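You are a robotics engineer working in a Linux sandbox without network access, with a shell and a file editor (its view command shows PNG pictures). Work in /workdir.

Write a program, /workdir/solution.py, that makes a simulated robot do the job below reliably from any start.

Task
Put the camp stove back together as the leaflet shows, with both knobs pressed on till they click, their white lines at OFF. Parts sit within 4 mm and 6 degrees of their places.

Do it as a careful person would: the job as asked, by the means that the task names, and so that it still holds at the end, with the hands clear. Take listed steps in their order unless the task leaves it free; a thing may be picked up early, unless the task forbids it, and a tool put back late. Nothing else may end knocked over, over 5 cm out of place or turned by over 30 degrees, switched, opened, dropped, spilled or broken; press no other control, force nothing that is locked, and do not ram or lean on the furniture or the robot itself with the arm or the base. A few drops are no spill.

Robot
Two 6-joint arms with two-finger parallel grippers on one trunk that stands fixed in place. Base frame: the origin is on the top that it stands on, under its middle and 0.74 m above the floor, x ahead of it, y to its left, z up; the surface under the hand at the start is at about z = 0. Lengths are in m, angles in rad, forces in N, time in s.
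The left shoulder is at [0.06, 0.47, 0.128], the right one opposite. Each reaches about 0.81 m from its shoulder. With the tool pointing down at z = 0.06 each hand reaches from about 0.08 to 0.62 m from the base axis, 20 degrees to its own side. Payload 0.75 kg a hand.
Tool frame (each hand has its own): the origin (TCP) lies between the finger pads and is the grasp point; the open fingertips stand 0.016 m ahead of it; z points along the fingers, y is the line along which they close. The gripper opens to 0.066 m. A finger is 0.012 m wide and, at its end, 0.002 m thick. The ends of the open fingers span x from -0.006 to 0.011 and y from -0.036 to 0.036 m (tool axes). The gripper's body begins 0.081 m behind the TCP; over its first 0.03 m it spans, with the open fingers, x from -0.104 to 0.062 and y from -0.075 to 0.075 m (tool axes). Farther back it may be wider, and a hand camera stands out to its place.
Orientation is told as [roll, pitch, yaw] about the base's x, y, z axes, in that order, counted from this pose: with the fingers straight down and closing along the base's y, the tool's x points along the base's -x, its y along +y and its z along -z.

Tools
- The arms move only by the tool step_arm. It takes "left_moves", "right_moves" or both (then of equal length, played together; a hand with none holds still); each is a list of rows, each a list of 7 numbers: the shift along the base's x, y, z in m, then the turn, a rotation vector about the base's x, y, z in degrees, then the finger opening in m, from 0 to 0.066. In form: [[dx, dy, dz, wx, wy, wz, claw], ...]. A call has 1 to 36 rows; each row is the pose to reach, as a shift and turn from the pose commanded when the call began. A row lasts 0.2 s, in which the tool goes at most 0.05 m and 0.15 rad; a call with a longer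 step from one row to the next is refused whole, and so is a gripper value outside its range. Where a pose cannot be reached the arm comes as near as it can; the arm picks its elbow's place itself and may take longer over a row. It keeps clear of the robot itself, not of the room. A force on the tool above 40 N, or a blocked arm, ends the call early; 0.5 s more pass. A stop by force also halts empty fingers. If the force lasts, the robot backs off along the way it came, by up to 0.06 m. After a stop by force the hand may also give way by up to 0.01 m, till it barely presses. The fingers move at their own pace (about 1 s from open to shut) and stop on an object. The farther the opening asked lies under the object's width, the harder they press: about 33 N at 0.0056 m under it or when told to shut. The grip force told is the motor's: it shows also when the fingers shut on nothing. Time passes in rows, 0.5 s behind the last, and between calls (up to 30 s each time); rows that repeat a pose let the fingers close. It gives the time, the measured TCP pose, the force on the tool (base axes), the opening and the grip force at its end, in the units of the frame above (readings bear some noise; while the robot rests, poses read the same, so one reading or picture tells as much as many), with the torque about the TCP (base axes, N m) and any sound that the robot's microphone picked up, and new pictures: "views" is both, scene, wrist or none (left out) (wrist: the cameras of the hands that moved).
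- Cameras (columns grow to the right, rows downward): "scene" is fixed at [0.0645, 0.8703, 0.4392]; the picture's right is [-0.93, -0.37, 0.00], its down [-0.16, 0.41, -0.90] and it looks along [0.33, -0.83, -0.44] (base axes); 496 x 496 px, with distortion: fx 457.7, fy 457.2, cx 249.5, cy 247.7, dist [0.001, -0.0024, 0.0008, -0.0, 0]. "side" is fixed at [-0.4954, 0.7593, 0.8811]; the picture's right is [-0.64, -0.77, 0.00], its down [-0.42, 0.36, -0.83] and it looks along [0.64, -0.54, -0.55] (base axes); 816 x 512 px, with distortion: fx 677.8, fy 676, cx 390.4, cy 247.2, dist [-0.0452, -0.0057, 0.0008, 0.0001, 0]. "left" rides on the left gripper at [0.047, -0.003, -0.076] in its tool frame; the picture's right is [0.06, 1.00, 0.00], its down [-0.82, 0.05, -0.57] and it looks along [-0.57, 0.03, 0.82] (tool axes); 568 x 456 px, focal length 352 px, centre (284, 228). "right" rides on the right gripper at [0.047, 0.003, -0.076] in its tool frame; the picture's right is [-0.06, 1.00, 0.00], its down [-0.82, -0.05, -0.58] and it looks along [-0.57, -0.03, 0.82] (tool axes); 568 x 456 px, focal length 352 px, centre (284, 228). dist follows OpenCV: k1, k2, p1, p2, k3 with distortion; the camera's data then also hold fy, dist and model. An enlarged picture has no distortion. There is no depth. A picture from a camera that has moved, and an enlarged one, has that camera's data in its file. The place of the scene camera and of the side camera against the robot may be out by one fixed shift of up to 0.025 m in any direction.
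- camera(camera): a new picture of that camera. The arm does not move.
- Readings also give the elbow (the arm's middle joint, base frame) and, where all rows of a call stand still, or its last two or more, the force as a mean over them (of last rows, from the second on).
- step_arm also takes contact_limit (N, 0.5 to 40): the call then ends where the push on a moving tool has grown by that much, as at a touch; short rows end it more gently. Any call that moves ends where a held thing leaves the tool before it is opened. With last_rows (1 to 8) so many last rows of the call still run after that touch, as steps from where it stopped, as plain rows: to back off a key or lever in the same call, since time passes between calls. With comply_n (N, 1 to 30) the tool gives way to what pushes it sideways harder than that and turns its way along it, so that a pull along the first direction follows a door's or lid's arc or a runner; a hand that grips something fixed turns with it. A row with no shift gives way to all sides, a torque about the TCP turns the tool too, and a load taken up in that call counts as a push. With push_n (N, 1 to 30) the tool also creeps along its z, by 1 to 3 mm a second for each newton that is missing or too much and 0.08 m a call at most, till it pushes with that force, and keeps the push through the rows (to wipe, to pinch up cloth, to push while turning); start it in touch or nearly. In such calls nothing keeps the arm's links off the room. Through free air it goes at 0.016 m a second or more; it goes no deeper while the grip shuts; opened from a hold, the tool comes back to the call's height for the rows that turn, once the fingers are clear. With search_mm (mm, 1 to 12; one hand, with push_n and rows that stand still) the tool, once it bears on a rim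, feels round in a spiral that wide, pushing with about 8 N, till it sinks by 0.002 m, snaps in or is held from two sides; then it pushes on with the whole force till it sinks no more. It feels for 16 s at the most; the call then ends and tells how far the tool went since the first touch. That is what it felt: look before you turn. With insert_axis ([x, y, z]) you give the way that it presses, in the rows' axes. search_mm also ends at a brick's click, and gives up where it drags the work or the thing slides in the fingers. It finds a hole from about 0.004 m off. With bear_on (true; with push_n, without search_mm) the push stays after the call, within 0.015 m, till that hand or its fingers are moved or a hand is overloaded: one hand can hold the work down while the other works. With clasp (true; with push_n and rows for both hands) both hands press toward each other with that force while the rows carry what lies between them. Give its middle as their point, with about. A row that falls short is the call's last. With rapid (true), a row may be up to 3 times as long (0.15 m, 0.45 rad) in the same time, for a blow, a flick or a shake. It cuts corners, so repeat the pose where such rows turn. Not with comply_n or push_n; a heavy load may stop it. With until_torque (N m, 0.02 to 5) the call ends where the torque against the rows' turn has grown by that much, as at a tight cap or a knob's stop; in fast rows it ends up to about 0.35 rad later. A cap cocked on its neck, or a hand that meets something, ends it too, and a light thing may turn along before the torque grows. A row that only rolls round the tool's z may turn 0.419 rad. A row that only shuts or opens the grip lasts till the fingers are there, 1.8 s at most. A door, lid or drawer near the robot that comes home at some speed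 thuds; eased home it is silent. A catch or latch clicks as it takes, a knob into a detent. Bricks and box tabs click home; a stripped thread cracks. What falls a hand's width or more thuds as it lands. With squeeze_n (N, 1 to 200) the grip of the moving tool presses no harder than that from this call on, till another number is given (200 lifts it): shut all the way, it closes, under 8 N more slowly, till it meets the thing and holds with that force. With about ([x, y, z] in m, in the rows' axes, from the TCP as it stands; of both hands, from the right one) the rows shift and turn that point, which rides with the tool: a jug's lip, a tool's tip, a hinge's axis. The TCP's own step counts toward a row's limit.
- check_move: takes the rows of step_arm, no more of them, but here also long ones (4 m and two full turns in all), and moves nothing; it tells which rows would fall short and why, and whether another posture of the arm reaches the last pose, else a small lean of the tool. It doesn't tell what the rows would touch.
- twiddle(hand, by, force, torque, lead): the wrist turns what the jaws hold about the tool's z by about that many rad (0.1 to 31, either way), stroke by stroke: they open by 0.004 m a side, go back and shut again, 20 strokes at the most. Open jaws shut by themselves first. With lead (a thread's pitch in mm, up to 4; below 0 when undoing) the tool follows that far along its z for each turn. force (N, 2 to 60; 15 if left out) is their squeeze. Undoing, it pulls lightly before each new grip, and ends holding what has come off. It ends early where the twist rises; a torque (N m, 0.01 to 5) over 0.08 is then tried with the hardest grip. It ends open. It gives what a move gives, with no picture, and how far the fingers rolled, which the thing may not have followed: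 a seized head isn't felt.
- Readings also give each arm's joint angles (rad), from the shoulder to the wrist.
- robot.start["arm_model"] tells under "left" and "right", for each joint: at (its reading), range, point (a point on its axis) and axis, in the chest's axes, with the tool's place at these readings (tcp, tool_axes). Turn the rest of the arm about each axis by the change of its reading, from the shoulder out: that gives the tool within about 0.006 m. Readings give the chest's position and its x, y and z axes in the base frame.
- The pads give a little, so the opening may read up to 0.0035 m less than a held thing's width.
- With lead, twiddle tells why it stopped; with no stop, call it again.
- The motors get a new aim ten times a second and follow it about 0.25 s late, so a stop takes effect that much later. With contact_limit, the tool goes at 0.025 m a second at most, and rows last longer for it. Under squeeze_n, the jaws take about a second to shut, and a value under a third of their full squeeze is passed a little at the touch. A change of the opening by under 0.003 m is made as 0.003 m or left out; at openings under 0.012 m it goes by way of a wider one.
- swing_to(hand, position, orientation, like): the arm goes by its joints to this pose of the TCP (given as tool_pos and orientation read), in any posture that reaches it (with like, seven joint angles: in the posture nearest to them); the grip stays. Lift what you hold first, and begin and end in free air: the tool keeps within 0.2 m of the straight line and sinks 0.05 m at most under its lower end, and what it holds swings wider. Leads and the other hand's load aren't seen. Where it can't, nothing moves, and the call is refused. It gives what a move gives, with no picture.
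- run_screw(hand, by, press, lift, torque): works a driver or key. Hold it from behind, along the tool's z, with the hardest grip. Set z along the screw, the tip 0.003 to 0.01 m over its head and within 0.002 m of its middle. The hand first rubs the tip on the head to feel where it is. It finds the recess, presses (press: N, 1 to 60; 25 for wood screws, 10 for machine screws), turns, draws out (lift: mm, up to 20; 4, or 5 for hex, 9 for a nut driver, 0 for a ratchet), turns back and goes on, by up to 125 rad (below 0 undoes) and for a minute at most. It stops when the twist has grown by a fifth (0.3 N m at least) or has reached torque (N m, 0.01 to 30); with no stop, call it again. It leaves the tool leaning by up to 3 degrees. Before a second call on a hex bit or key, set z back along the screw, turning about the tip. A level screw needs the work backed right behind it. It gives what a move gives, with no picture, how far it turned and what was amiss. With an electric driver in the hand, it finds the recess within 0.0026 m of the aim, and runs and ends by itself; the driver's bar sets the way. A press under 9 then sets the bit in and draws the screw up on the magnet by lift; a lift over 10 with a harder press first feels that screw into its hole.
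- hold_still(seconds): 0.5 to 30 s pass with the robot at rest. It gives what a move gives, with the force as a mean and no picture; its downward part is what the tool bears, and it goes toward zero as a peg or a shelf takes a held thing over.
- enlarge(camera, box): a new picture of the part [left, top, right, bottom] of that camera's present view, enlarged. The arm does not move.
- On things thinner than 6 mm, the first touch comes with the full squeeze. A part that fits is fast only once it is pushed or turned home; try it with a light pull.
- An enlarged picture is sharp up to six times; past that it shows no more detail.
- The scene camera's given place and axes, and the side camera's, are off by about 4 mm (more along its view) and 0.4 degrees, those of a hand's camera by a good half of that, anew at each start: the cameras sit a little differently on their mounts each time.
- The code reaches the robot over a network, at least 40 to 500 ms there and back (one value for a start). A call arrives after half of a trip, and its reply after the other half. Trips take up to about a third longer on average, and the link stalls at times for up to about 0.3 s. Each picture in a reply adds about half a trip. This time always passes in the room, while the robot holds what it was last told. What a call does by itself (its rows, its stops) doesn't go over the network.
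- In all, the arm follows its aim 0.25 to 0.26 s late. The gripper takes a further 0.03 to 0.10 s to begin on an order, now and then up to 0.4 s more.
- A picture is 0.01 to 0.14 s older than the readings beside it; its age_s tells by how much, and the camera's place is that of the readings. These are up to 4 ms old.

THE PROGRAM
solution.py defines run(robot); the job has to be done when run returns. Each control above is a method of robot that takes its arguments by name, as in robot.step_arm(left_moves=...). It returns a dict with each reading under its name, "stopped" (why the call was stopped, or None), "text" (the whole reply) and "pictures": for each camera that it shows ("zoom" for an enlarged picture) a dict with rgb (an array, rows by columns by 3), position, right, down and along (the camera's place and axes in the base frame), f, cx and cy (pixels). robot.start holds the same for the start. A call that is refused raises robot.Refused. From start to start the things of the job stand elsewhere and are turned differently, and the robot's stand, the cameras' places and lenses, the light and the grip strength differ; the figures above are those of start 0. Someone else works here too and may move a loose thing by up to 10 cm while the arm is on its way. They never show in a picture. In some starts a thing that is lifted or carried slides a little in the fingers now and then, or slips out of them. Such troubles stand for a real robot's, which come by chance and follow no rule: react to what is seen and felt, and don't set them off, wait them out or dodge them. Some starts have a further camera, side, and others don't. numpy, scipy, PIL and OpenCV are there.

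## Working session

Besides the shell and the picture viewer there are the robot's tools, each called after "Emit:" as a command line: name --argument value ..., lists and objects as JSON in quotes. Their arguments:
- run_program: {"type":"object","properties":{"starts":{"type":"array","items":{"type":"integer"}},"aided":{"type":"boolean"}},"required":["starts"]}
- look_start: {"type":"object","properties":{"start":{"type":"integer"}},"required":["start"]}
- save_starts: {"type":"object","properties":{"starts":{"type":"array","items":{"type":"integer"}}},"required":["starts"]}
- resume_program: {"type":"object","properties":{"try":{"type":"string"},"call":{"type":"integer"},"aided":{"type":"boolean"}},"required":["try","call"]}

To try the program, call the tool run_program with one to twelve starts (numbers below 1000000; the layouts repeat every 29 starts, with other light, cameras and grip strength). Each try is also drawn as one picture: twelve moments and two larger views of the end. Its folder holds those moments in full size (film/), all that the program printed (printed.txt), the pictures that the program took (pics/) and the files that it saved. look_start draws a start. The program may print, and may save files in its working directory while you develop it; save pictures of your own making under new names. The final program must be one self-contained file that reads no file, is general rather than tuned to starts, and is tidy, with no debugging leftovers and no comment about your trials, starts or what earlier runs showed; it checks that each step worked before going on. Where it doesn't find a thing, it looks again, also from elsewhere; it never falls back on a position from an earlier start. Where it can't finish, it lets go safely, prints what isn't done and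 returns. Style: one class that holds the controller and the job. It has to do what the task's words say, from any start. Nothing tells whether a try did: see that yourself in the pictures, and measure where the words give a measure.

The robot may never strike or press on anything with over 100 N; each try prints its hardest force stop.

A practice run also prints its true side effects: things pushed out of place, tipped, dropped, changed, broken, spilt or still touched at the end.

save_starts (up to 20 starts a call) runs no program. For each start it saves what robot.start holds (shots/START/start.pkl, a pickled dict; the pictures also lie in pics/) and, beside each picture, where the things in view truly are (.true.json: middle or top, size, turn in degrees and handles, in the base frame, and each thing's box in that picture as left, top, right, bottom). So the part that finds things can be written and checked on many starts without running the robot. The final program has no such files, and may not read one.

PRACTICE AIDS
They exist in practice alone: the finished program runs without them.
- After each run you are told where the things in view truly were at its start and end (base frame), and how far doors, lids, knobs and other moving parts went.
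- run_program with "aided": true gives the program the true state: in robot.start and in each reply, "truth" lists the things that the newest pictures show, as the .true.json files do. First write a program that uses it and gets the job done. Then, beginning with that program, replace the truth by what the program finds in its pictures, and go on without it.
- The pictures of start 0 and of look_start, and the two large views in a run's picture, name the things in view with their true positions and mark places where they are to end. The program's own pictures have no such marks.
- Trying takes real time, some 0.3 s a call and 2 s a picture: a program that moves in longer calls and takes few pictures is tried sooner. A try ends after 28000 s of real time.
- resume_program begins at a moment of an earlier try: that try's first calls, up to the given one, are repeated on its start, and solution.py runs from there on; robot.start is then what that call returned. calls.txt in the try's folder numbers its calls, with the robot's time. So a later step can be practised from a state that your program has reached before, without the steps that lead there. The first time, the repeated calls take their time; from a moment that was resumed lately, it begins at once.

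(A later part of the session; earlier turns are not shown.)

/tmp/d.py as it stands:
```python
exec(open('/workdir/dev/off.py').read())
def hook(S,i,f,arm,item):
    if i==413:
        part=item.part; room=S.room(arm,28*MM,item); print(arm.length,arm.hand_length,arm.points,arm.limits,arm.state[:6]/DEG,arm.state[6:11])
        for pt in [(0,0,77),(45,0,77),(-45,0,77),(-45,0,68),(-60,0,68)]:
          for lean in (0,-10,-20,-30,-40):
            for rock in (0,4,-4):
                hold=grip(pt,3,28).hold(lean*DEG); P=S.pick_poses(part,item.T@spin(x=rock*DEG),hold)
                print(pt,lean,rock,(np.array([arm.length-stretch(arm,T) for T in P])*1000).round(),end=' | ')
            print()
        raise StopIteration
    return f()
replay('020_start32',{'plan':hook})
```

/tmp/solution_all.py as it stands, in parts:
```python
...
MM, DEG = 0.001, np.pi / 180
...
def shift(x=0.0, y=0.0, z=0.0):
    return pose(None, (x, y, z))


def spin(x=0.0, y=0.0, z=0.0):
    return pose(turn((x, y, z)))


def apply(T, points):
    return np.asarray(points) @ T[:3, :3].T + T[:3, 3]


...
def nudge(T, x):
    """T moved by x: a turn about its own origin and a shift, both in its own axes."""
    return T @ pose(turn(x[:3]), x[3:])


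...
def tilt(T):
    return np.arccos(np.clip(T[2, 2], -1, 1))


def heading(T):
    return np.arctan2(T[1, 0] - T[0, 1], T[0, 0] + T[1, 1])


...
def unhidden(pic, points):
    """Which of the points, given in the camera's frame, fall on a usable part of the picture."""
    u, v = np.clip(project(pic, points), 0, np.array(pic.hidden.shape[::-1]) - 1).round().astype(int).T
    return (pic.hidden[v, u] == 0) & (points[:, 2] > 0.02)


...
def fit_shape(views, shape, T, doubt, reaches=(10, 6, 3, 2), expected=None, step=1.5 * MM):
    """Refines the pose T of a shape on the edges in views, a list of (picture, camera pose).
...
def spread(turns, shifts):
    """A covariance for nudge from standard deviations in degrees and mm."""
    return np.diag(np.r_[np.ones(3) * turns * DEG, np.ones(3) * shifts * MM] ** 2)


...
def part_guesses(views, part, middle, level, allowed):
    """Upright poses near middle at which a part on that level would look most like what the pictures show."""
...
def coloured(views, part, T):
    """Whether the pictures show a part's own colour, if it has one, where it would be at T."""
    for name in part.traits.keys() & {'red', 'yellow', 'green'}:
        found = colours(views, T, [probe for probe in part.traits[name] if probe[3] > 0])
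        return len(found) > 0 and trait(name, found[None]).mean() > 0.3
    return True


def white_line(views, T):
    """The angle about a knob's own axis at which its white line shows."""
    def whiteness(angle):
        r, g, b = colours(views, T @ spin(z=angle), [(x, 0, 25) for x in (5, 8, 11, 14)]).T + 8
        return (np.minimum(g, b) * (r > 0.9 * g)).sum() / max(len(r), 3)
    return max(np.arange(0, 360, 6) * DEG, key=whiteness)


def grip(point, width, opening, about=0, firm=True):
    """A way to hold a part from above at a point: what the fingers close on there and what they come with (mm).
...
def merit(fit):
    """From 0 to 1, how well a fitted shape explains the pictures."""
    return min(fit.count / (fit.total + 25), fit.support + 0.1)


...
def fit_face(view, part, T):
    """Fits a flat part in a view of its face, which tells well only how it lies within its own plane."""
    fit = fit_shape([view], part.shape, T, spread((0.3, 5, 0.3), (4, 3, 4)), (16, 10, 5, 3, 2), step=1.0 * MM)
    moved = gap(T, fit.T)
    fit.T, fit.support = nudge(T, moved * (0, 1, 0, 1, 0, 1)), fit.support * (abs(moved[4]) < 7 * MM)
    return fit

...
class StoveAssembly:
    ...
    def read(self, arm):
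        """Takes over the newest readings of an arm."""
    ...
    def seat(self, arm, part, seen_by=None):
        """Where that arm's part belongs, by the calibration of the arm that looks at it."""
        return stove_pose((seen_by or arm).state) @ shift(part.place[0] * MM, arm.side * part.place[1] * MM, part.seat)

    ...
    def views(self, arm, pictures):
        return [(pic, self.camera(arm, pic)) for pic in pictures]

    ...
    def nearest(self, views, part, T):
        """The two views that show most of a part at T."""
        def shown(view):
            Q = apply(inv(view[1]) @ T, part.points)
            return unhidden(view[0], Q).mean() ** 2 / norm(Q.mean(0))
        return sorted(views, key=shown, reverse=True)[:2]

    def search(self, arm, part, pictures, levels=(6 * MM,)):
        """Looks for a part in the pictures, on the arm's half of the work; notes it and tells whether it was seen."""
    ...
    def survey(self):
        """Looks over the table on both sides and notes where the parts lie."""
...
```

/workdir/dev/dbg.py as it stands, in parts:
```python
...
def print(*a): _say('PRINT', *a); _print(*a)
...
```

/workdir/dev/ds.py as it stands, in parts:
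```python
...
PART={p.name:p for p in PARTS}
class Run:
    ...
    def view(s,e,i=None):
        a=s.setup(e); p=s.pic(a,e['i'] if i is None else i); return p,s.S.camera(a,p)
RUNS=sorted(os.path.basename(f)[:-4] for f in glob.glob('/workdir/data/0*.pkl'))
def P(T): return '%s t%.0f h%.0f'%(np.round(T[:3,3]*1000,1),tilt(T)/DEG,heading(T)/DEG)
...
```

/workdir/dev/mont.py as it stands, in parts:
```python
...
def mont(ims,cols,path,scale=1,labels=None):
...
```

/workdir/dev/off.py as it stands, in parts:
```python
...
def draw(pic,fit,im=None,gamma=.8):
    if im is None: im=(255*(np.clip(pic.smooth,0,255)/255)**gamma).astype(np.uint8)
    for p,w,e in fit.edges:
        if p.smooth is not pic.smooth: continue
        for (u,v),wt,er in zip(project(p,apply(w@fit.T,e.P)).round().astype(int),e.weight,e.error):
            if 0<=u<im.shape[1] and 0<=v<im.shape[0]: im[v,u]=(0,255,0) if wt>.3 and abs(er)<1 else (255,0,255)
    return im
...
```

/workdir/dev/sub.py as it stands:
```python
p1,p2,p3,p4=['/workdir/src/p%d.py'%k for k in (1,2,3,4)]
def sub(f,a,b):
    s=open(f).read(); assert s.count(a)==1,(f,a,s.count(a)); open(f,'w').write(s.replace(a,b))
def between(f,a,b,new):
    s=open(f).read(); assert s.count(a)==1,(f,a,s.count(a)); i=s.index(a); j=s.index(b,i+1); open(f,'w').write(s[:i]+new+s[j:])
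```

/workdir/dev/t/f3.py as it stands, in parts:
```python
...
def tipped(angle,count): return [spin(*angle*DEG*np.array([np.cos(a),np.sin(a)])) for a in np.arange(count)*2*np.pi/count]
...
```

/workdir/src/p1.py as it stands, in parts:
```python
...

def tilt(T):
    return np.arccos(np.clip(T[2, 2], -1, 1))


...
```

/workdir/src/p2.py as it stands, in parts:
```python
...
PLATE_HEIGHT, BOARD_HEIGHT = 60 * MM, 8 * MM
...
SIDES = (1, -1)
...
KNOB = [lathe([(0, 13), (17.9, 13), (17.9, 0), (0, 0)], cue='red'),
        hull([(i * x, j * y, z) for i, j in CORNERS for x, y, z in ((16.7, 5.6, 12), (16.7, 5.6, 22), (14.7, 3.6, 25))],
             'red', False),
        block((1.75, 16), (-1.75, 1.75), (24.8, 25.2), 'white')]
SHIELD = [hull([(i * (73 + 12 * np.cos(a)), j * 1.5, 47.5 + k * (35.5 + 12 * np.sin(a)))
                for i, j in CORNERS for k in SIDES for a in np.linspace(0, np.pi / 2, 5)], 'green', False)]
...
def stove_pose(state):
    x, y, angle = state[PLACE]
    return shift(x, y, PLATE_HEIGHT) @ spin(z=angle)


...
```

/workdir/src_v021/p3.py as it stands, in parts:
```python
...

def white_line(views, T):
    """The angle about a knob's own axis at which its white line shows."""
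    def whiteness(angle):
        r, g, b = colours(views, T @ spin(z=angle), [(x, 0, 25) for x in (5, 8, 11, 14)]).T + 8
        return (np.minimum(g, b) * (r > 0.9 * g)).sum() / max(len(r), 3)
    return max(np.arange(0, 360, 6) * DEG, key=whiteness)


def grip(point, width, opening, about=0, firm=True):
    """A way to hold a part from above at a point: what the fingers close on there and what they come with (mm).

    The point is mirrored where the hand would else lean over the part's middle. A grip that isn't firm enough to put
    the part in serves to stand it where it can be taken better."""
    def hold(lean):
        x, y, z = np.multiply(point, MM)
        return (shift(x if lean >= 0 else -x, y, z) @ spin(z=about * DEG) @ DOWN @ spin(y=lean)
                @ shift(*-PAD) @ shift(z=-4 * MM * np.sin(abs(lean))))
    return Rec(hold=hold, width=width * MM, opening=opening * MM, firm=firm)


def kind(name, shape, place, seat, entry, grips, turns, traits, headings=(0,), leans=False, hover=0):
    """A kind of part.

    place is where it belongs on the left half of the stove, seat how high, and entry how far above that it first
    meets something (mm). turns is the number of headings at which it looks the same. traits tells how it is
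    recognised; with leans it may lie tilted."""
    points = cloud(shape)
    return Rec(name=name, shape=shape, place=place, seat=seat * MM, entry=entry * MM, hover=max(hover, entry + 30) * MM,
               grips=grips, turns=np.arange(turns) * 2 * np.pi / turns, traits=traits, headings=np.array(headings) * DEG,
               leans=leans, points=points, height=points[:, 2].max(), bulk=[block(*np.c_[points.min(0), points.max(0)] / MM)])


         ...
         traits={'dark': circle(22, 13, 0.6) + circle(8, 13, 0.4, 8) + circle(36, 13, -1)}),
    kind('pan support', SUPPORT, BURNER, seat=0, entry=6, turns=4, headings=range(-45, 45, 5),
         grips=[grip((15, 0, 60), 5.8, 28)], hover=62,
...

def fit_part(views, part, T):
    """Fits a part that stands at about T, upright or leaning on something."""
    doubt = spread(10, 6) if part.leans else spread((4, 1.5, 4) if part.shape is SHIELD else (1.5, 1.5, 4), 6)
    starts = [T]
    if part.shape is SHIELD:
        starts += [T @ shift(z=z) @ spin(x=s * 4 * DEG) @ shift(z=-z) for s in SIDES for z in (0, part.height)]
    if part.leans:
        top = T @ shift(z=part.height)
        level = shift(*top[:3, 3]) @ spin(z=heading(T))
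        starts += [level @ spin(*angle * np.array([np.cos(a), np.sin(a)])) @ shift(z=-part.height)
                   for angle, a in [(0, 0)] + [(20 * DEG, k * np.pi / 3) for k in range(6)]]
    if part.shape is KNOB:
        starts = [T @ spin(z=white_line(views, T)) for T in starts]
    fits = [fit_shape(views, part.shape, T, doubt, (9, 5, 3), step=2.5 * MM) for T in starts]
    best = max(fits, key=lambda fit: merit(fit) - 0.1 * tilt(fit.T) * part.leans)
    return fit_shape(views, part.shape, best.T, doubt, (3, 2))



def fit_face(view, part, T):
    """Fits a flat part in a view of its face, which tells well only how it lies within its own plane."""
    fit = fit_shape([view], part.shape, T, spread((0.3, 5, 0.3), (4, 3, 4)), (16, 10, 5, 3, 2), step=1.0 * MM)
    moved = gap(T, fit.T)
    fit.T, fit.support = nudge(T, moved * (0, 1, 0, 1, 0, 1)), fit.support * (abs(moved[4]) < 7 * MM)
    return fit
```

View /tmp/a.png

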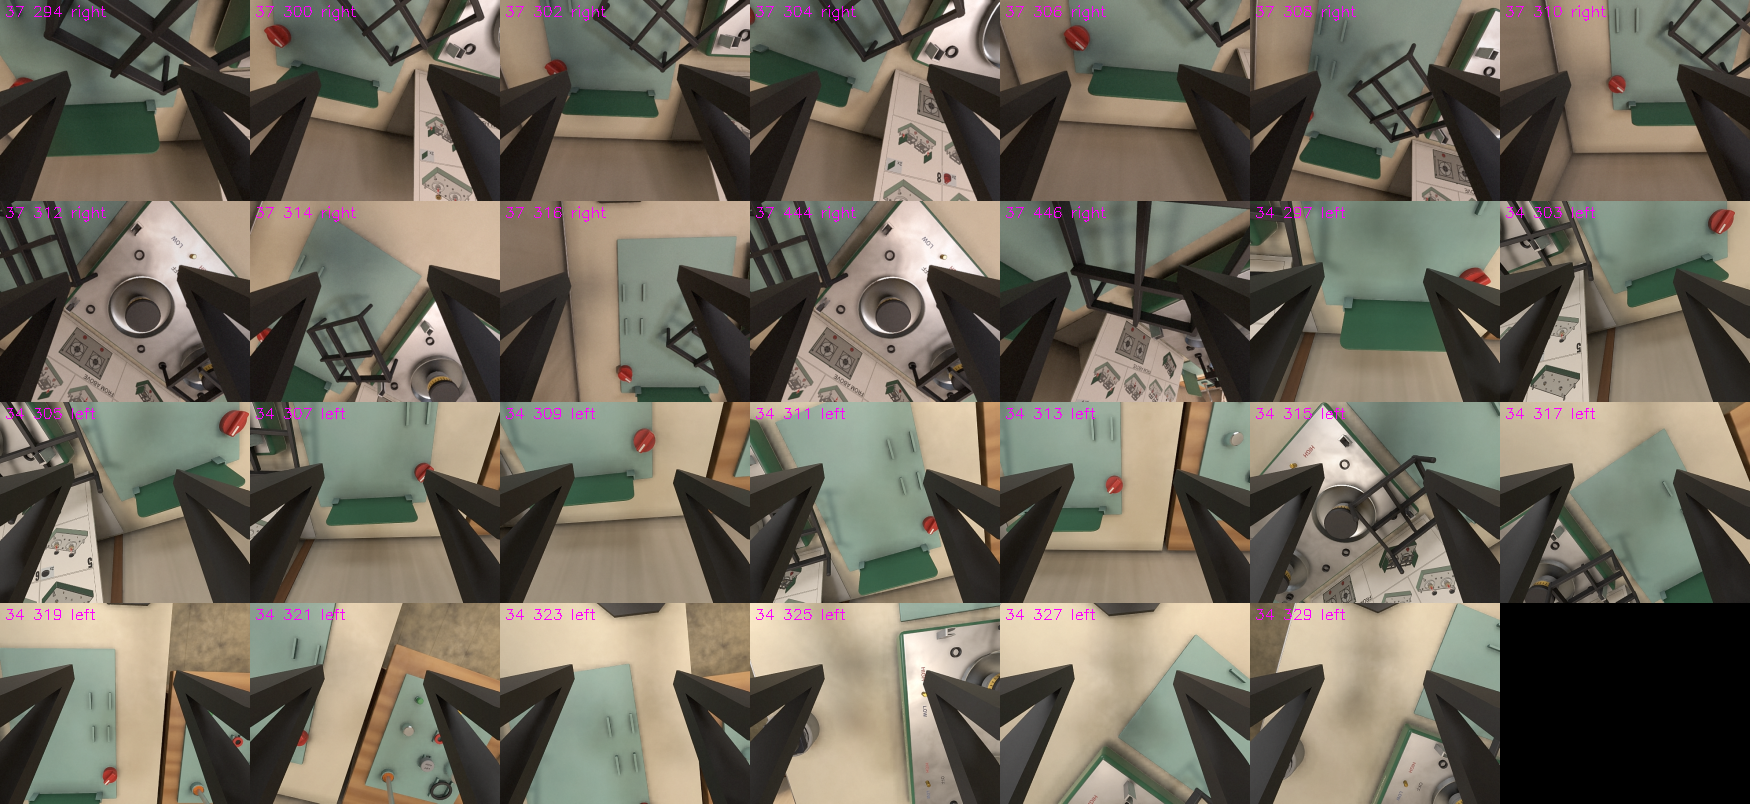

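```bash
cd /workdir && python - <<'E'
exec(open('/workdir/dev/sub.py').read())
between(p3,"def white_line(views, T):","def grip(","")
between(p3,"def fit_part(views, part, T):","def fit_face(",'''def tipped(*steps):
    """Turns that tip a thing, given as an angle in degrees and the number of directions in which to tip it."""
    return [spin(*angle * DEG * np.array([np.cos(a), np.sin(a)])) for angle, count in steps
            for a in np.arange(count) * 2 * np.pi / count]


def fit_part(views, part, T, thorough=False):
    """Fits a part that stands at about T. With thorough, it may as well have been knocked any way."""
    doubt = spread(10, 6) if part.leans or thorough else spread((4, 1.5, 4) if part.shape is SHIELD else (1.5, 1.5, 4), 6)
    near = norm((views[0][1] - T)[:3, 3]) < 0.2 + part.radius

    def best_of(starts, reaches):
        fits = [fit_shape(views, part.shape, T, doubt, reaches, step=2.5 * MM) for T in starts]
        return max(fits, key=lambda fit: merit(fit) - min(0.1 * tilt(fit.T), 0.05)).T

    pivot = shift(z=part.height - 10 * MM)
    level = shift(*(T @ pivot)[:3, 3]) @ spin(z=heading(T))
    tips = tipped((0, 1), (20, 6)) * part.leans + part.knocks * thorough
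    twists = np.arange(0, 180, 60 if part.shape is KNOB else 180) * DEG
    starts = [T] + [level @ A @ spin(z=twist) @ inv(pivot) for A in tips for twist in twists]
    if part.shape is SHIELD:
        starts += [T @ shift(z=z) @ spin(x=s * 4 * DEG) @ shift(z=-z) for s in SIDES for z in (0, part.height)]
    T = best_of(starts, (18, 12, 5, 3) if near else (9, 5, 3))
    if part.shape is KNOB:
        T = best_of([T @ spin(z=angle * DEG) for angle in range(0, 360, 20)], (7, 4, 3))
    return fit_shape(views, part.shape, T, doubt, (3, 2))


''')
sub(p3,"leans=leans, points=points,","leans=leans, knocks=tipped(*knocks), points=points, radius=points[:, 0].max(),\n              ")
sub(p3,"leans=False, hover=0):","leans=False, knocks=(), hover=0):")
sub(p3,"headings=range(-45, 45, 5),","headings=range(-45, 45, 5), knocks=[(12, 8), (25, 12)],")
E
cat > dev/t/f4.py <<'E'
exec(open('/workdir/dev/ds.py').read())
part=PART['pan support']; ims=[];lab=[]
for run,calls in (('021_start37',(294,300,302,304,308,310,312,314,446)),('021_start34',(305,315,317))):
    R=Run(run)
    for i in calls:
        e=R.looks[i,'right' if '37' in run else 'left']; v=R.view(e); a=R.arms[e['arm']]; t=time.time(); o=[]; fs=[]
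        for level in (.006,.063):
            for T in part_guesses([v],part,a.points[0,:2]+(.27,-.13*a.side),level,lambda p:1):
                f0=fit_part([v],part,T); f=fit_part([v],part,T,True); fs.append(f); o.append('%.2f/%.2f'%(merit(f0),merit(f)))
        f=max(fs,key=merit); print(run,i,o,P(f.T),'%.1fs'%(time.time()-t)); ims.append(draw(v[0],f)); lab.append('%d %.2f'%(i,merit(f)))
mont(ims,4,'/tmp/a.png',.75,lab)
E
python dev/t/f4.py
```

```text
Traceback (most recent call last):
  File "/workdir/dev/t/f4.py", line 1, in <module>
    exec(open('/workdir/dev/ds.py').read())
    ~~~~^^^^^^^^^^^^^^^^^^^^^^^^^^^^^^^^^^^
  File "<string>", line 1, in <module>
  File "<string>", line 6, in <module>
  File "solution_all", line 593, in <module>
  File "solution_all", line 587, in kind
NameError: name 'tipped' is not defined
```

View /tmp/a.png

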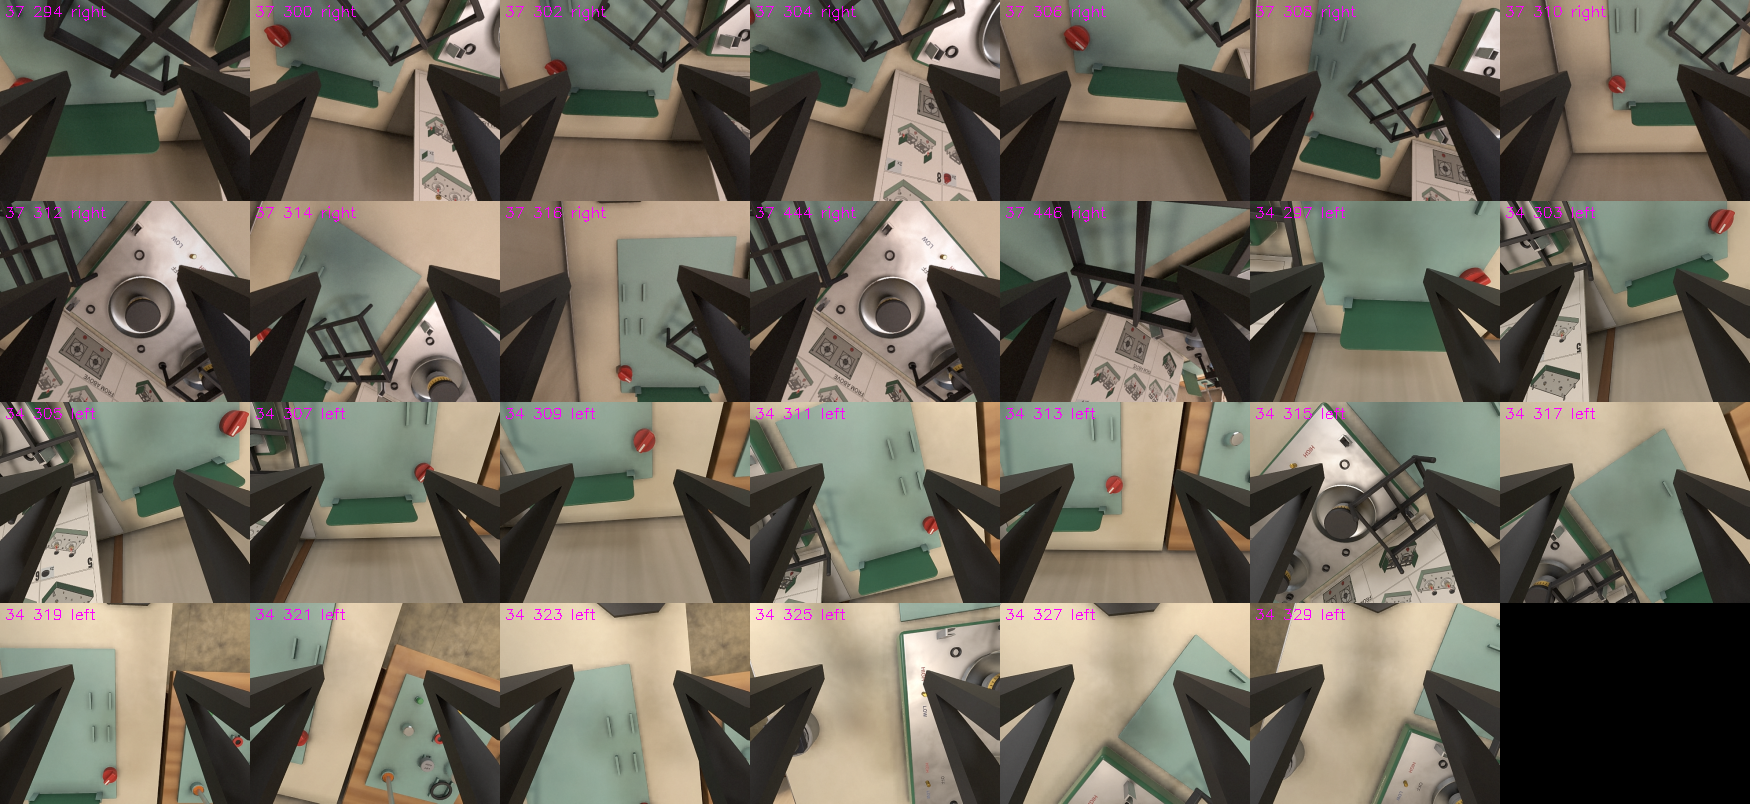

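```bash
cd /workdir && python - <<'E'
exec(open('/workdir/dev/sub.py').read())
s=open(p3).read(); i=s.index('def tipped'); j=s.index('def fit_part'); t=s[i:j]; open(p3,'w').write(s[:i]+s[j:])
sub(p1,"def tilt(T):",t+"def tilt(T):")
E
python dev/t/f4.py
```

```text
021_start37 294 ['0.11/0.19', '0.08/0.11', '0.15/0.21', '0.11/0.12', '0.08/0.12', '0.08/0.11'] [ 476.7 -314.2    3.2] t12 h-35 2.1s
021_start37 300 ['0.19/0.32', '0.20/0.43', '0.16/0.16', '0.09/0.13', '0.11/0.12', '0.15/0.18'] [ 459.5 -224.3   12.5] t24 h-34 2.1s
021_start37 302 ['0.21/0.36', '0.30/0.48', '0.17/0.17', '0.13/0.15', '0.18/0.23', '0.13/0.12'] [ 423.2 -279.6   27.3] t18 h-37 1.8s
021_start37 304 ['0.13/0.14', '0.08/0.11', '0.08/0.11', '0.11/0.17', '0.07/0.13', '0.11/0.14'] [ 504.  -250.2   73.8] t13 h-5 2.1s
021_start37 308 ['0.17/0.31', '0.18/0.28', '0.15/0.20', '0.08/0.09', '0.08/0.16', '0.11/0.11'] [ 429.5 -281.8   17. ] t14 h-33 1.8s
021_start37 310 ['0.12/0.14', '0.13/0.16', '0.36/0.37', '0.14/0.14', '0.16/0.19', '0.12/0.12'] [ 446.7 -292.1   10.2] t3 h44 1.6s
021_start37 312 ['0.10/0.11', '0.09/0.10', '0.14/0.14', '0.09/0.10', '0.08/0.11', '0.13/0.13'] [491.5  -5.5   0.2] t4 h1 1.6s
021_start37 314 ['0.19/0.18', '0.22/0.42', '0.11/0.11', '0.12/0.15', '0.19/0.21', '0.09/0.13'] [ 429.4 -284.    24.9] t26 h-35 1.8s
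021_start37 446 ['0.19/0.23', '0.12/0.22', '0.15/0.14', '0.09/0.13', '0.11/0.18', '0.12/0.17'] [ 433.4 -271.4   13.4] t16 h-35 2.2s
021_start34 305 ['0.34/0.68', '0.12/0.12', '0.12/0.15', '0.10/0.10', '0.09/0.21', '0.08/0.08'] [449.9 133.1   4.5] t13 h-7 1.6s
021_start34 315 ['0.23/0.27', '0.23/0.26', '0.18/0.25', '0.26/0.31', '0.13/0.14', '0.22/0.29'] [337.4 106.1  63.3] t7 h1 1.5s
021_start34 317 ['0.28/0.45', '0.14/0.20', '0.13/0.14', '0.16/0.25', '0.17/0.18', '0.12/0.12'] [438.6 130.6   8.1] t26 h-12 1.5s
```

View /tmp/a.png

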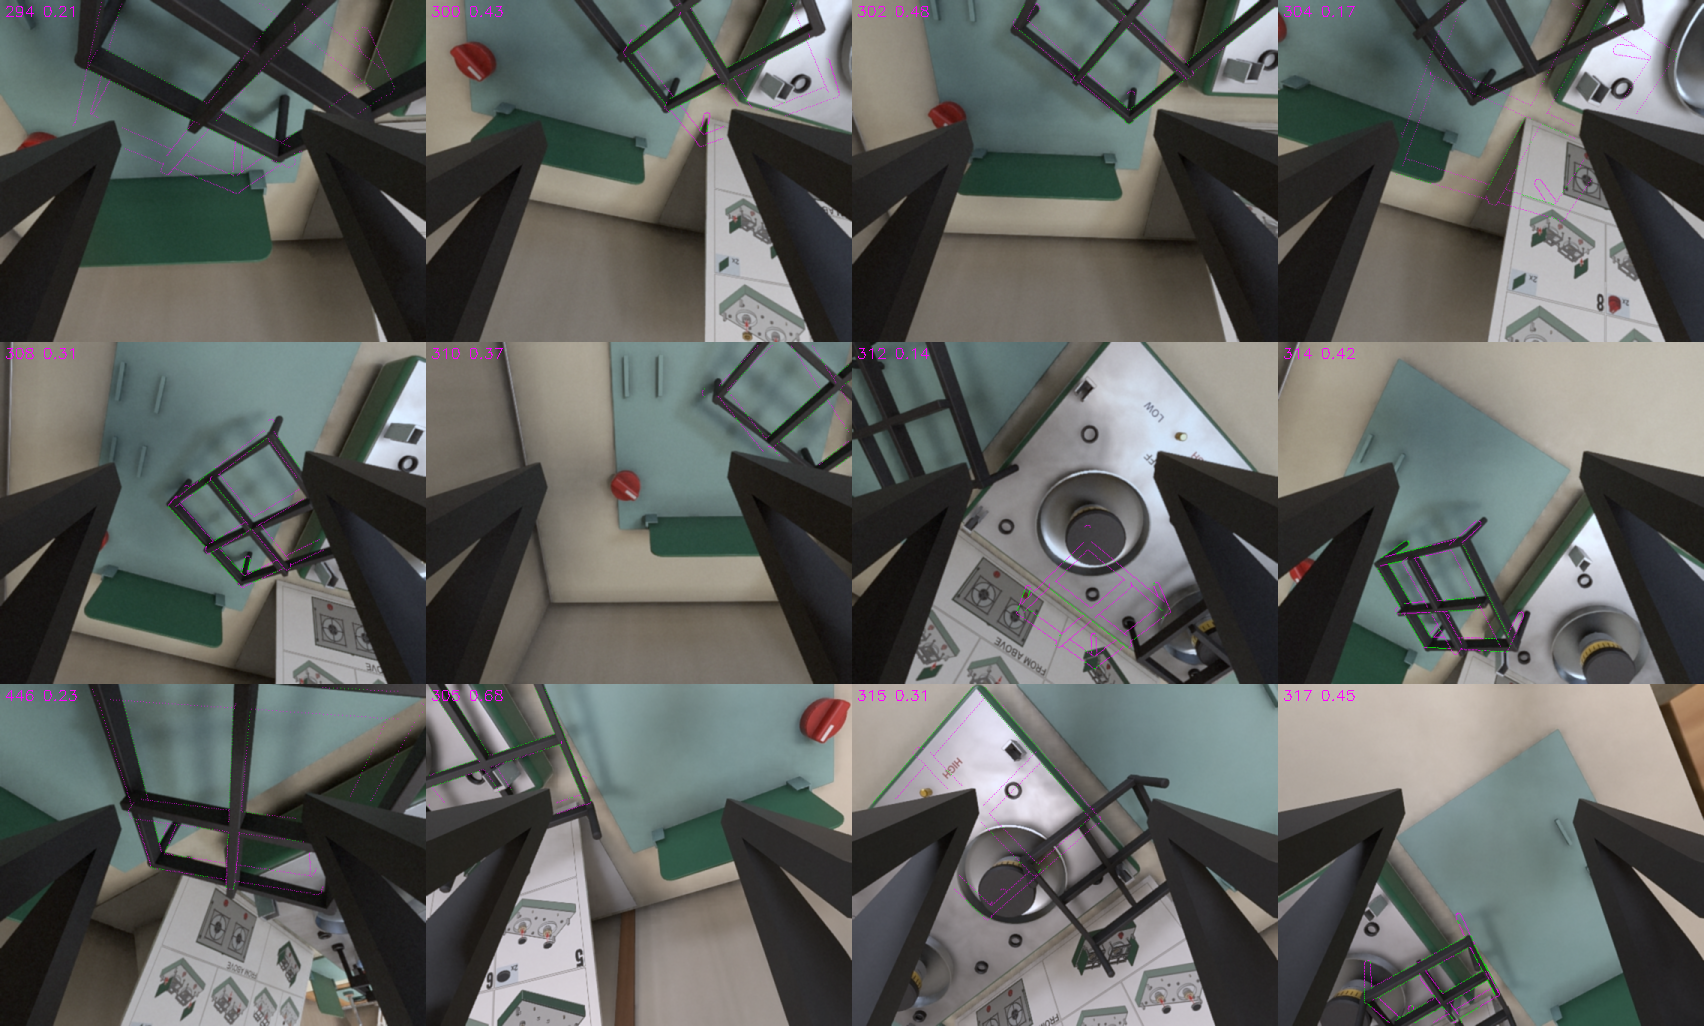

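```bash
cd /workdir && python - <<'E'
exec(open('/workdir/dev/sub.py').read())
between(p3,"def fit_part(views, part, T, thorough=False):","def fit_face(",'''def fit_part(views, part, T, thorough=False):
    """Fits a part that stands at about T. With thorough, it may as well have been knocked any way."""
    doubt = spread(10, 6) if part.leans or thorough else spread((4, 1.5, 4) if part.shape is SHIELD else (1.5, 1.5, 4), 6)
    reaches = (18, 12, 5, 3) if norm((views[0][1] - T)[:3, 3]) < 0.2 + part.radius else (9, 5, 3)

    def best_of(starts, reaches):
        fits = [fit_shape(views, part.shape, T, doubt, reaches, step=2.5 * MM) for T in starts]
        return max(fits, key=lambda fit: merit(fit) - min(0.1 * tilt(fit.T), 0.05))

    pivot = shift(z=part.height - 10 * MM)
    level = shift(*(T @ pivot)[:3, 3]) @ spin(z=heading(T))
    tips = tipped((0, 1), (20, 6)) * part.leans + part.knocks * thorough
    twists = np.arange(0, 180, 60 if part.shape is KNOB else 180) * DEG
    starts = [T] + [level @ A @ spin(z=twist) @ inv(pivot) for A in tips for twist in twists]
    if part.shape is SHIELD:
        starts += [T @ shift(z=z) @ spin(x=s * 4 * DEG) @ shift(z=-z) for s in SIDES for z in (0, part.height)]
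    best = best_of(starts, reaches)
    if part.shape is KNOB:
        best = best_of([best.T @ spin(z=angle * DEG) for angle in range(0, 360, 20)], (7, 4, 3))
    for _ in range(5 * thorough):
        if not 0.15 < merit(best) < 0.6:
            break
        jolts = [s * x for x in np.diag([10 * DEG] * 3 + [0.2 * part.radius] * 3) for s in SIDES]
        before, best = best, best_of([nudge(best.T @ pivot, x) @ inv(pivot) for x in jolts], reaches)
        if merit(best) < merit(before) + 0.01:
            best = before
            break
    return fit_shape(views, part.shape, best.T, doubt, (3, 2))


''')
E
python dev/t/f4.py
```

```text
021_start37 294 ['0.11/0.86', '0.08/0.11', '0.15/0.26', '0.11/0.12', '0.08/0.12', '0.08/0.11'] [ 422.5 -282.1   33.3] t23 h-35 3.9s
021_start37 300 ['0.19/0.32', '0.20/0.43', '0.16/0.18', '0.09/0.13', '0.11/0.12', '0.15/0.19'] [ 459.5 -224.3   12.5] t24 h-34 3.4s
021_start37 302 ['0.21/0.36', '0.30/0.87', '0.17/0.17', '0.13/0.15', '0.18/0.23', '0.13/0.12'] [ 421.7 -282.    33. ] t23 h-35 2.9s
021_start37 304 ['0.13/0.14', '0.08/0.11', '0.08/0.11', '0.11/0.17', '0.07/0.13', '0.11/0.14'] [ 504.  -250.2   73.8] t13 h-5 2.8s
021_start37 308 ['0.17/0.90', '0.18/0.35', '0.15/0.20', '0.08/0.09', '0.08/0.16', '0.11/0.11'] [ 421.8 -281.6   33.9] t23 h-35 2.6s
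021_start37 310 ['0.12/0.14', '0.13/0.16', '0.36/0.89', '0.14/0.14', '0.16/0.19', '0.12/0.12'] [ 421.7 -281.5   32.8] t23 h55 2.1s
021_start37 312 ['0.10/0.11', '0.09/0.10', '0.14/0.14', '0.09/0.10', '0.08/0.11', '0.13/0.13'] [491.5  -5.5   0.2] t4 h1 1.8s
021_start37 314 ['0.19/0.31', '0.22/0.88', '0.11/0.11', '0.12/0.15', '0.19/0.34', '0.09/0.13'] [ 421.8 -281.9   33.9] t23 h-35 3.6s
021_start37 446 ['0.19/0.78', '0.12/0.29', '0.15/0.14', '0.09/0.13', '0.11/0.32', '0.12/0.25'] [ 420.6 -281.    33.1] t23 h-35 5.3s
021_start34 305 ['0.34/0.68', '0.12/0.12', '0.12/0.15', '0.10/0.10', '0.09/0.24', '0.08/0.08'] [449.9 133.1   4.5] t13 h-7 2.2s
021_start34 315 ['0.23/0.36', '0.23/0.36', '0.18/0.31', '0.26/0.31', '0.13/0.14', '0.22/0.29'] [453.2 157.6 -15.8] t17 h-2 2.9s
021_start34 317 ['0.28/0.45', '0.14/0.21', '0.13/0.14', '0.16/0.25', '0.17/0.18', '0.12/0.12'] [446.  129.3   5.4] t21 h-10 2.3s
```

```bash
cd /workdir && python - <<'E'
exec(open('/workdir/dev/sub.py').read())
between(p4,"    def search(self, arm, part, pictures, levels=(6 * MM,)):","    def survey(self):",'''    def search(self, arm, part, views, lost=False):
        """Looks for a part in views of the arm's half of the work; notes it and tells whether it was seen.

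        A part that is lost may also lie on the stove, and any way up."""
        stove, known = inv(stove_pose(arm.state)), arm.loose.get(part.name)
        levels = [6 * MM] + [PLATE_HEIGHT + height * MM for height in {3, 16, 30, part.seat / MM} if lost]

        def allowed(places, level):
            x, y = np.moveaxis(places @ stove[:2, :2].T + stove[:2, 3], -1, 0)
            borne = (abs(x) < 0.135) & (abs(y) < 0.215) if level > 0.05 else (x < -0.14) | (abs(y) > 0.222)
            reach = norm(places - arm.points[0, :2], axis=-1)
            near = norm(places - known.T[:2, 3], axis=-1) < 0.13 if known else True
            return borne & near & (y * arm.side > -0.05) & (abs(y) < 0.65) & (x < 0.37) & (reach > 0.1) & (reach < 0.66)

        def fit_at(group, T, thorough=False):
            group = self.nearest(group, part, T)
            fit = fit_part(group, part, T, thorough)
            misled = sum(norm(fit.T[:2, 3] - place) < 15 * MM for place in arm.misled)
            taken = any(norm((fit.T - item.T)[:2, 3]) < 25 * MM for item in arm.loose.values() if item is not known)
            fit.count *= misled < 2 and (lost or not taken) and coloured(group, part, fit.T)
            return fit

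        fits = [fit_at(views, T) for T in (arm.last_seen, self.seat(arm, part)) if T is not None and lost]
        middle = arm.points[0, :2] + (0.27, -0.13 * arm.side)
        for group in [views] + [[view] for view in views if len(views) > 1]:
            for level in levels:
                for T in part_guesses(group, part, middle, level, lambda places: allowed(places, level)):
                    fit = fit_at(group, T)
                    if allowed(fit.T[:2, 3], level):
                        fits.append(fit)
                        if merit(fit) > 0.62:
                            break
            fits.sort(key=merit, reverse=True)
            if lost and fits and merit(fits[0]) < 0.62:
                fits = [fit_at(views, fit.T, True) for fit in fits[:4]]
            best = max(fits, key=merit, default=None)
            if best and merit(best) > 0.5:
                arm.loose[part.name] = Rec(part=part, T=best.T)
                return True
        return False

''')
E
cat > dev/t/f5.py <<'E'
exec(open('/workdir/dev/ds.py').read())
from collections import defaultdict
D=defaultdict(list); t=time.time(); n=0
for run in RUNS[int(sys.argv[1])::2]:
    R=Run(run); last=None
    for e in R.E:
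        if e['what']!='refit': continue
        first=last!=(e['arm'],e['part']); last=(e['arm'],e['part'])
        if not first: continue
        v=R.view(e); a=R.arms[e['arm']]; n+=1
        for name,it in list(a.loose.items()):
            if name==e['part']: continue
            part=it.part; shown=unhidden(v[0],apply(inv(v[1])@it.T,part.points)).mean()
            f=fit_part([v],part,it.T); D[name].append((shown,merit(f),f.total))
            if merit(f)>.45:
                if norm((f.T-it.T)[:2,3])>.008: print(run,e['i'],e['part'],'|',name,'DRIFT shown %.2f m%.2f'%(shown,merit(f)),P(it.T),'->',P(f.T))
                continue
            if R.S.search(a,part,[v]): print(run,e['i'],e['part'],'|',name,'FOUND shown %.2f m%.2f'%(shown,merit(f)),P(it.T),'->',P(a.loose[name].T), 'd%.0f'%(1000*norm((it.T-a.loose[name].T)[:2,3])))
            elif shown>(.3 if name=='pan support' else .9) and name not in('wind shield',): print(run,e['i'],e['part'],'|',name,'LOST shown %.2f m%.2f'%(shown,merit(f)))
print(n,time.time()-t)
E
(OMP_NUM_THREADS=1 python dev/t/f5.py 0 > /tmp/h1.txt 2>&1 & OMP_NUM_THREADS=1 python dev/t/f5.py 1 > /tmp/h2.txt 2>&1; wait); cat /tmp/h1.txt /tmp/h2.txt | sed 's/_start/_/; s/  */ /g' | cut -c1-170
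```

```text
020_2 18 drip ring | wind shield DRIFT shown 0.27 m0.57 [607.6 333. 7.9] t1 h92 -> [599.2 333. 4.6] t3 h92
020_39 50 drip ring | wind shield DRIFT shown 0.45 m0.58 [ 598. -404.7 3.4] t0 h90 -> [ 590.4 -408. 9.7] t1 h90
020_39 157 flame ring | pan support DRIFT shown 0.67 m0.61 [485.5 275.5 6.2] t0 h-1 -> [500.1 270.6 2.2] t1 h-0
020_39 204 burner disc | pan support DRIFT shown 0.68 m0.59 [485.5 275.5 6.2] t0 h-1 -> [493. 272.4 6.5] t0 h-1
020_45 18 drip ring | wind shield DRIFT shown 0.26 m0.60 [606.7 351.5 5.6] t1 h96 -> [599. 347.2 5.9] t3 h96
020_45 133 burner base | burner disc LOST shown 1.00 m0.44
020_45 357 knob | wind shield DRIFT shown 0.57 m0.46 [ 610.2 -416.5 0.2] t1 h86 -> [ 609.6 -404.2 0.9] t1 h88
021_34 46 drip ring | wind shield DRIFT shown 0.46 m0.60 [ 606.2 -404.3 3.6] t0 h91 -> [ 617.2 -407.3 0.7] t3 h91
021_34 72 burner base | wind shield DRIFT shown 0.30 m0.61 [610.6 326.9 6.1] t1 h92 -> [605.1 334.1 9.2] t4 h92
021_34 108 burner base | burner disc DRIFT shown 1.00 m0.50 [ 439. -496.7 8.8] t7 h-1 -> [ 430.3 -495.9 12.2] t2 h-1
021_34 192 burner disc | pan support FOUND shown 0.33 m0.05 [498.9 284.8 6.2] t0 h1 -> [466.7 335.1 6. ] t0 h1 d60
021_38 87 burner base | burner disc DRIFT shown 0.03 m0.48 [405.2 410. 6.7] t3 h-1 -> [414. 410.5 9.2] t40 h2
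021_38 132 burner base | pan support DRIFT shown 0.20 m0.81 [ 494.2 -380.1 7.3] t0 h2 -> [ 484.5 -383.1 11.7] t1 h2
021_38 189 flame ring | burner disc DRIFT shown 1.00 m0.56 [ 445.6 -513.1 8. ] t9 h1 -> [ 436. -507.7 11.9] t4 h1
021_44 49 drip ring | wind shield DRIFT shown 0.42 m0.66 [ 611.2 -461.8 6.1] t1 h87 -> [ 616.6 -469. 5.6] t4 h87
021_44 168 flame ring | pan support DRIFT shown 0.70 m0.59 [477.6 244.4 6.3] t0 h0 -> [486.9 246. 1.6] t1 h1
021_44 168 flame ring | knob DRIFT shown 1.00 m0.63 [551.5 378. 6.9] t1 h106 -> [559.4 382.6 4.6] t2 h106
021_44 195 flame ring | burner disc LOST shown 1.00 m0.43
021_51 18 drip ring | wind shield DRIFT shown 0.29 m0.54 [599.3 340.2 4.6] t1 h93 -> [589.8 336.7 1.7] t3 h93
129 31.257135152816772
020_28 46 drip ring | wind shield DRIFT shown 0.27 m0.59 [ 549.3 -352.4 6.7] t1 h90 -> [ 540.3 -349.5 4.8] t3 h89
020_28 211 burner disc | wind shield DRIFT shown 0.35 m0.55 [ 549.3 -352.4 6.7] t1 h90 -> [ 561.2 -332.2 0.2] t3 h93
020_37 71 burner base | knob DRIFT shown 1.00 m0.76 [500.3 485.4 8.6] t0 h5 -> [508.5 486.4 5.2] t0 h4
020_43 78 burner base | burner disc DRIFT shown 1.00 m0.50 [421.6 471.7 7.7] t1 h13 -> [408.8 469.2 16. ] t1 h13
020_43 284 pan support | wind shield DRIFT shown 0.66 m0.76 [ 605.1 -364.4 4.8] t0 h89 -> [ 591.9 -366.1 10.1] t1 h89
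020_46 59 drip ring | burner base DRIFT shown 0.21 m0.59 [ 235.8 -471. 5.4] t1 h-7 -> [ 241.5 -477.1 -4.3] t18 h-5
020_46 193 flame ring | knob FOUND shown 1.00 m0.37 [ 545.2 -535.8 2.6] t34 h-52 -> [ 542.4 -531.7 4.1] t22 h-42 d5
021_37 44 drip ring | pan support FOUND shown 0.80 m0.18 [ 482.8 -320.1 5.3] t0 h-0 -> [ 422. -314. 6.1] t0 h0 d61
021_37 221 burner disc | pan support LOST shown 0.70 m0.10
021_42 83 drip ring | wind shield DRIFT shown 0.50 m0.47 [ 597.4 -401.1 2.4] t0 h90 -> [ 586.8 -400. 5.4] t2 h91
021_42 112 burner base | burner disc DRIFT shown 1.00 m0.51 [433.5 429.4 9.5] t4 h0 -> [420.3 431.1 15.4] t2 h-1
021_42 162 burner base | burner disc LOST shown 1.00 m0.44
021_42 244 flame ring | burner disc DRIFT shown 1.00 m0.50 [ 431.9 -534.9 3.4] t16 h6 -> [ 424.2 -532.1 10.4] t21 h3
021_42 244 flame ring | wind shield DRIFT shown 0.32 m0.47 [ 597.4 -401.1 2.4] t0 h90 -> [ 605.2 -405.4 -0.1] t4 h93
021_52 134 flame ring | pan support DRIFT shown 0.20 m0.61 [476.9 277.2 6.2] t0 h-2 -> [490.4 274.4 -0.1] t1 h-0
135 32.97610259056091
```

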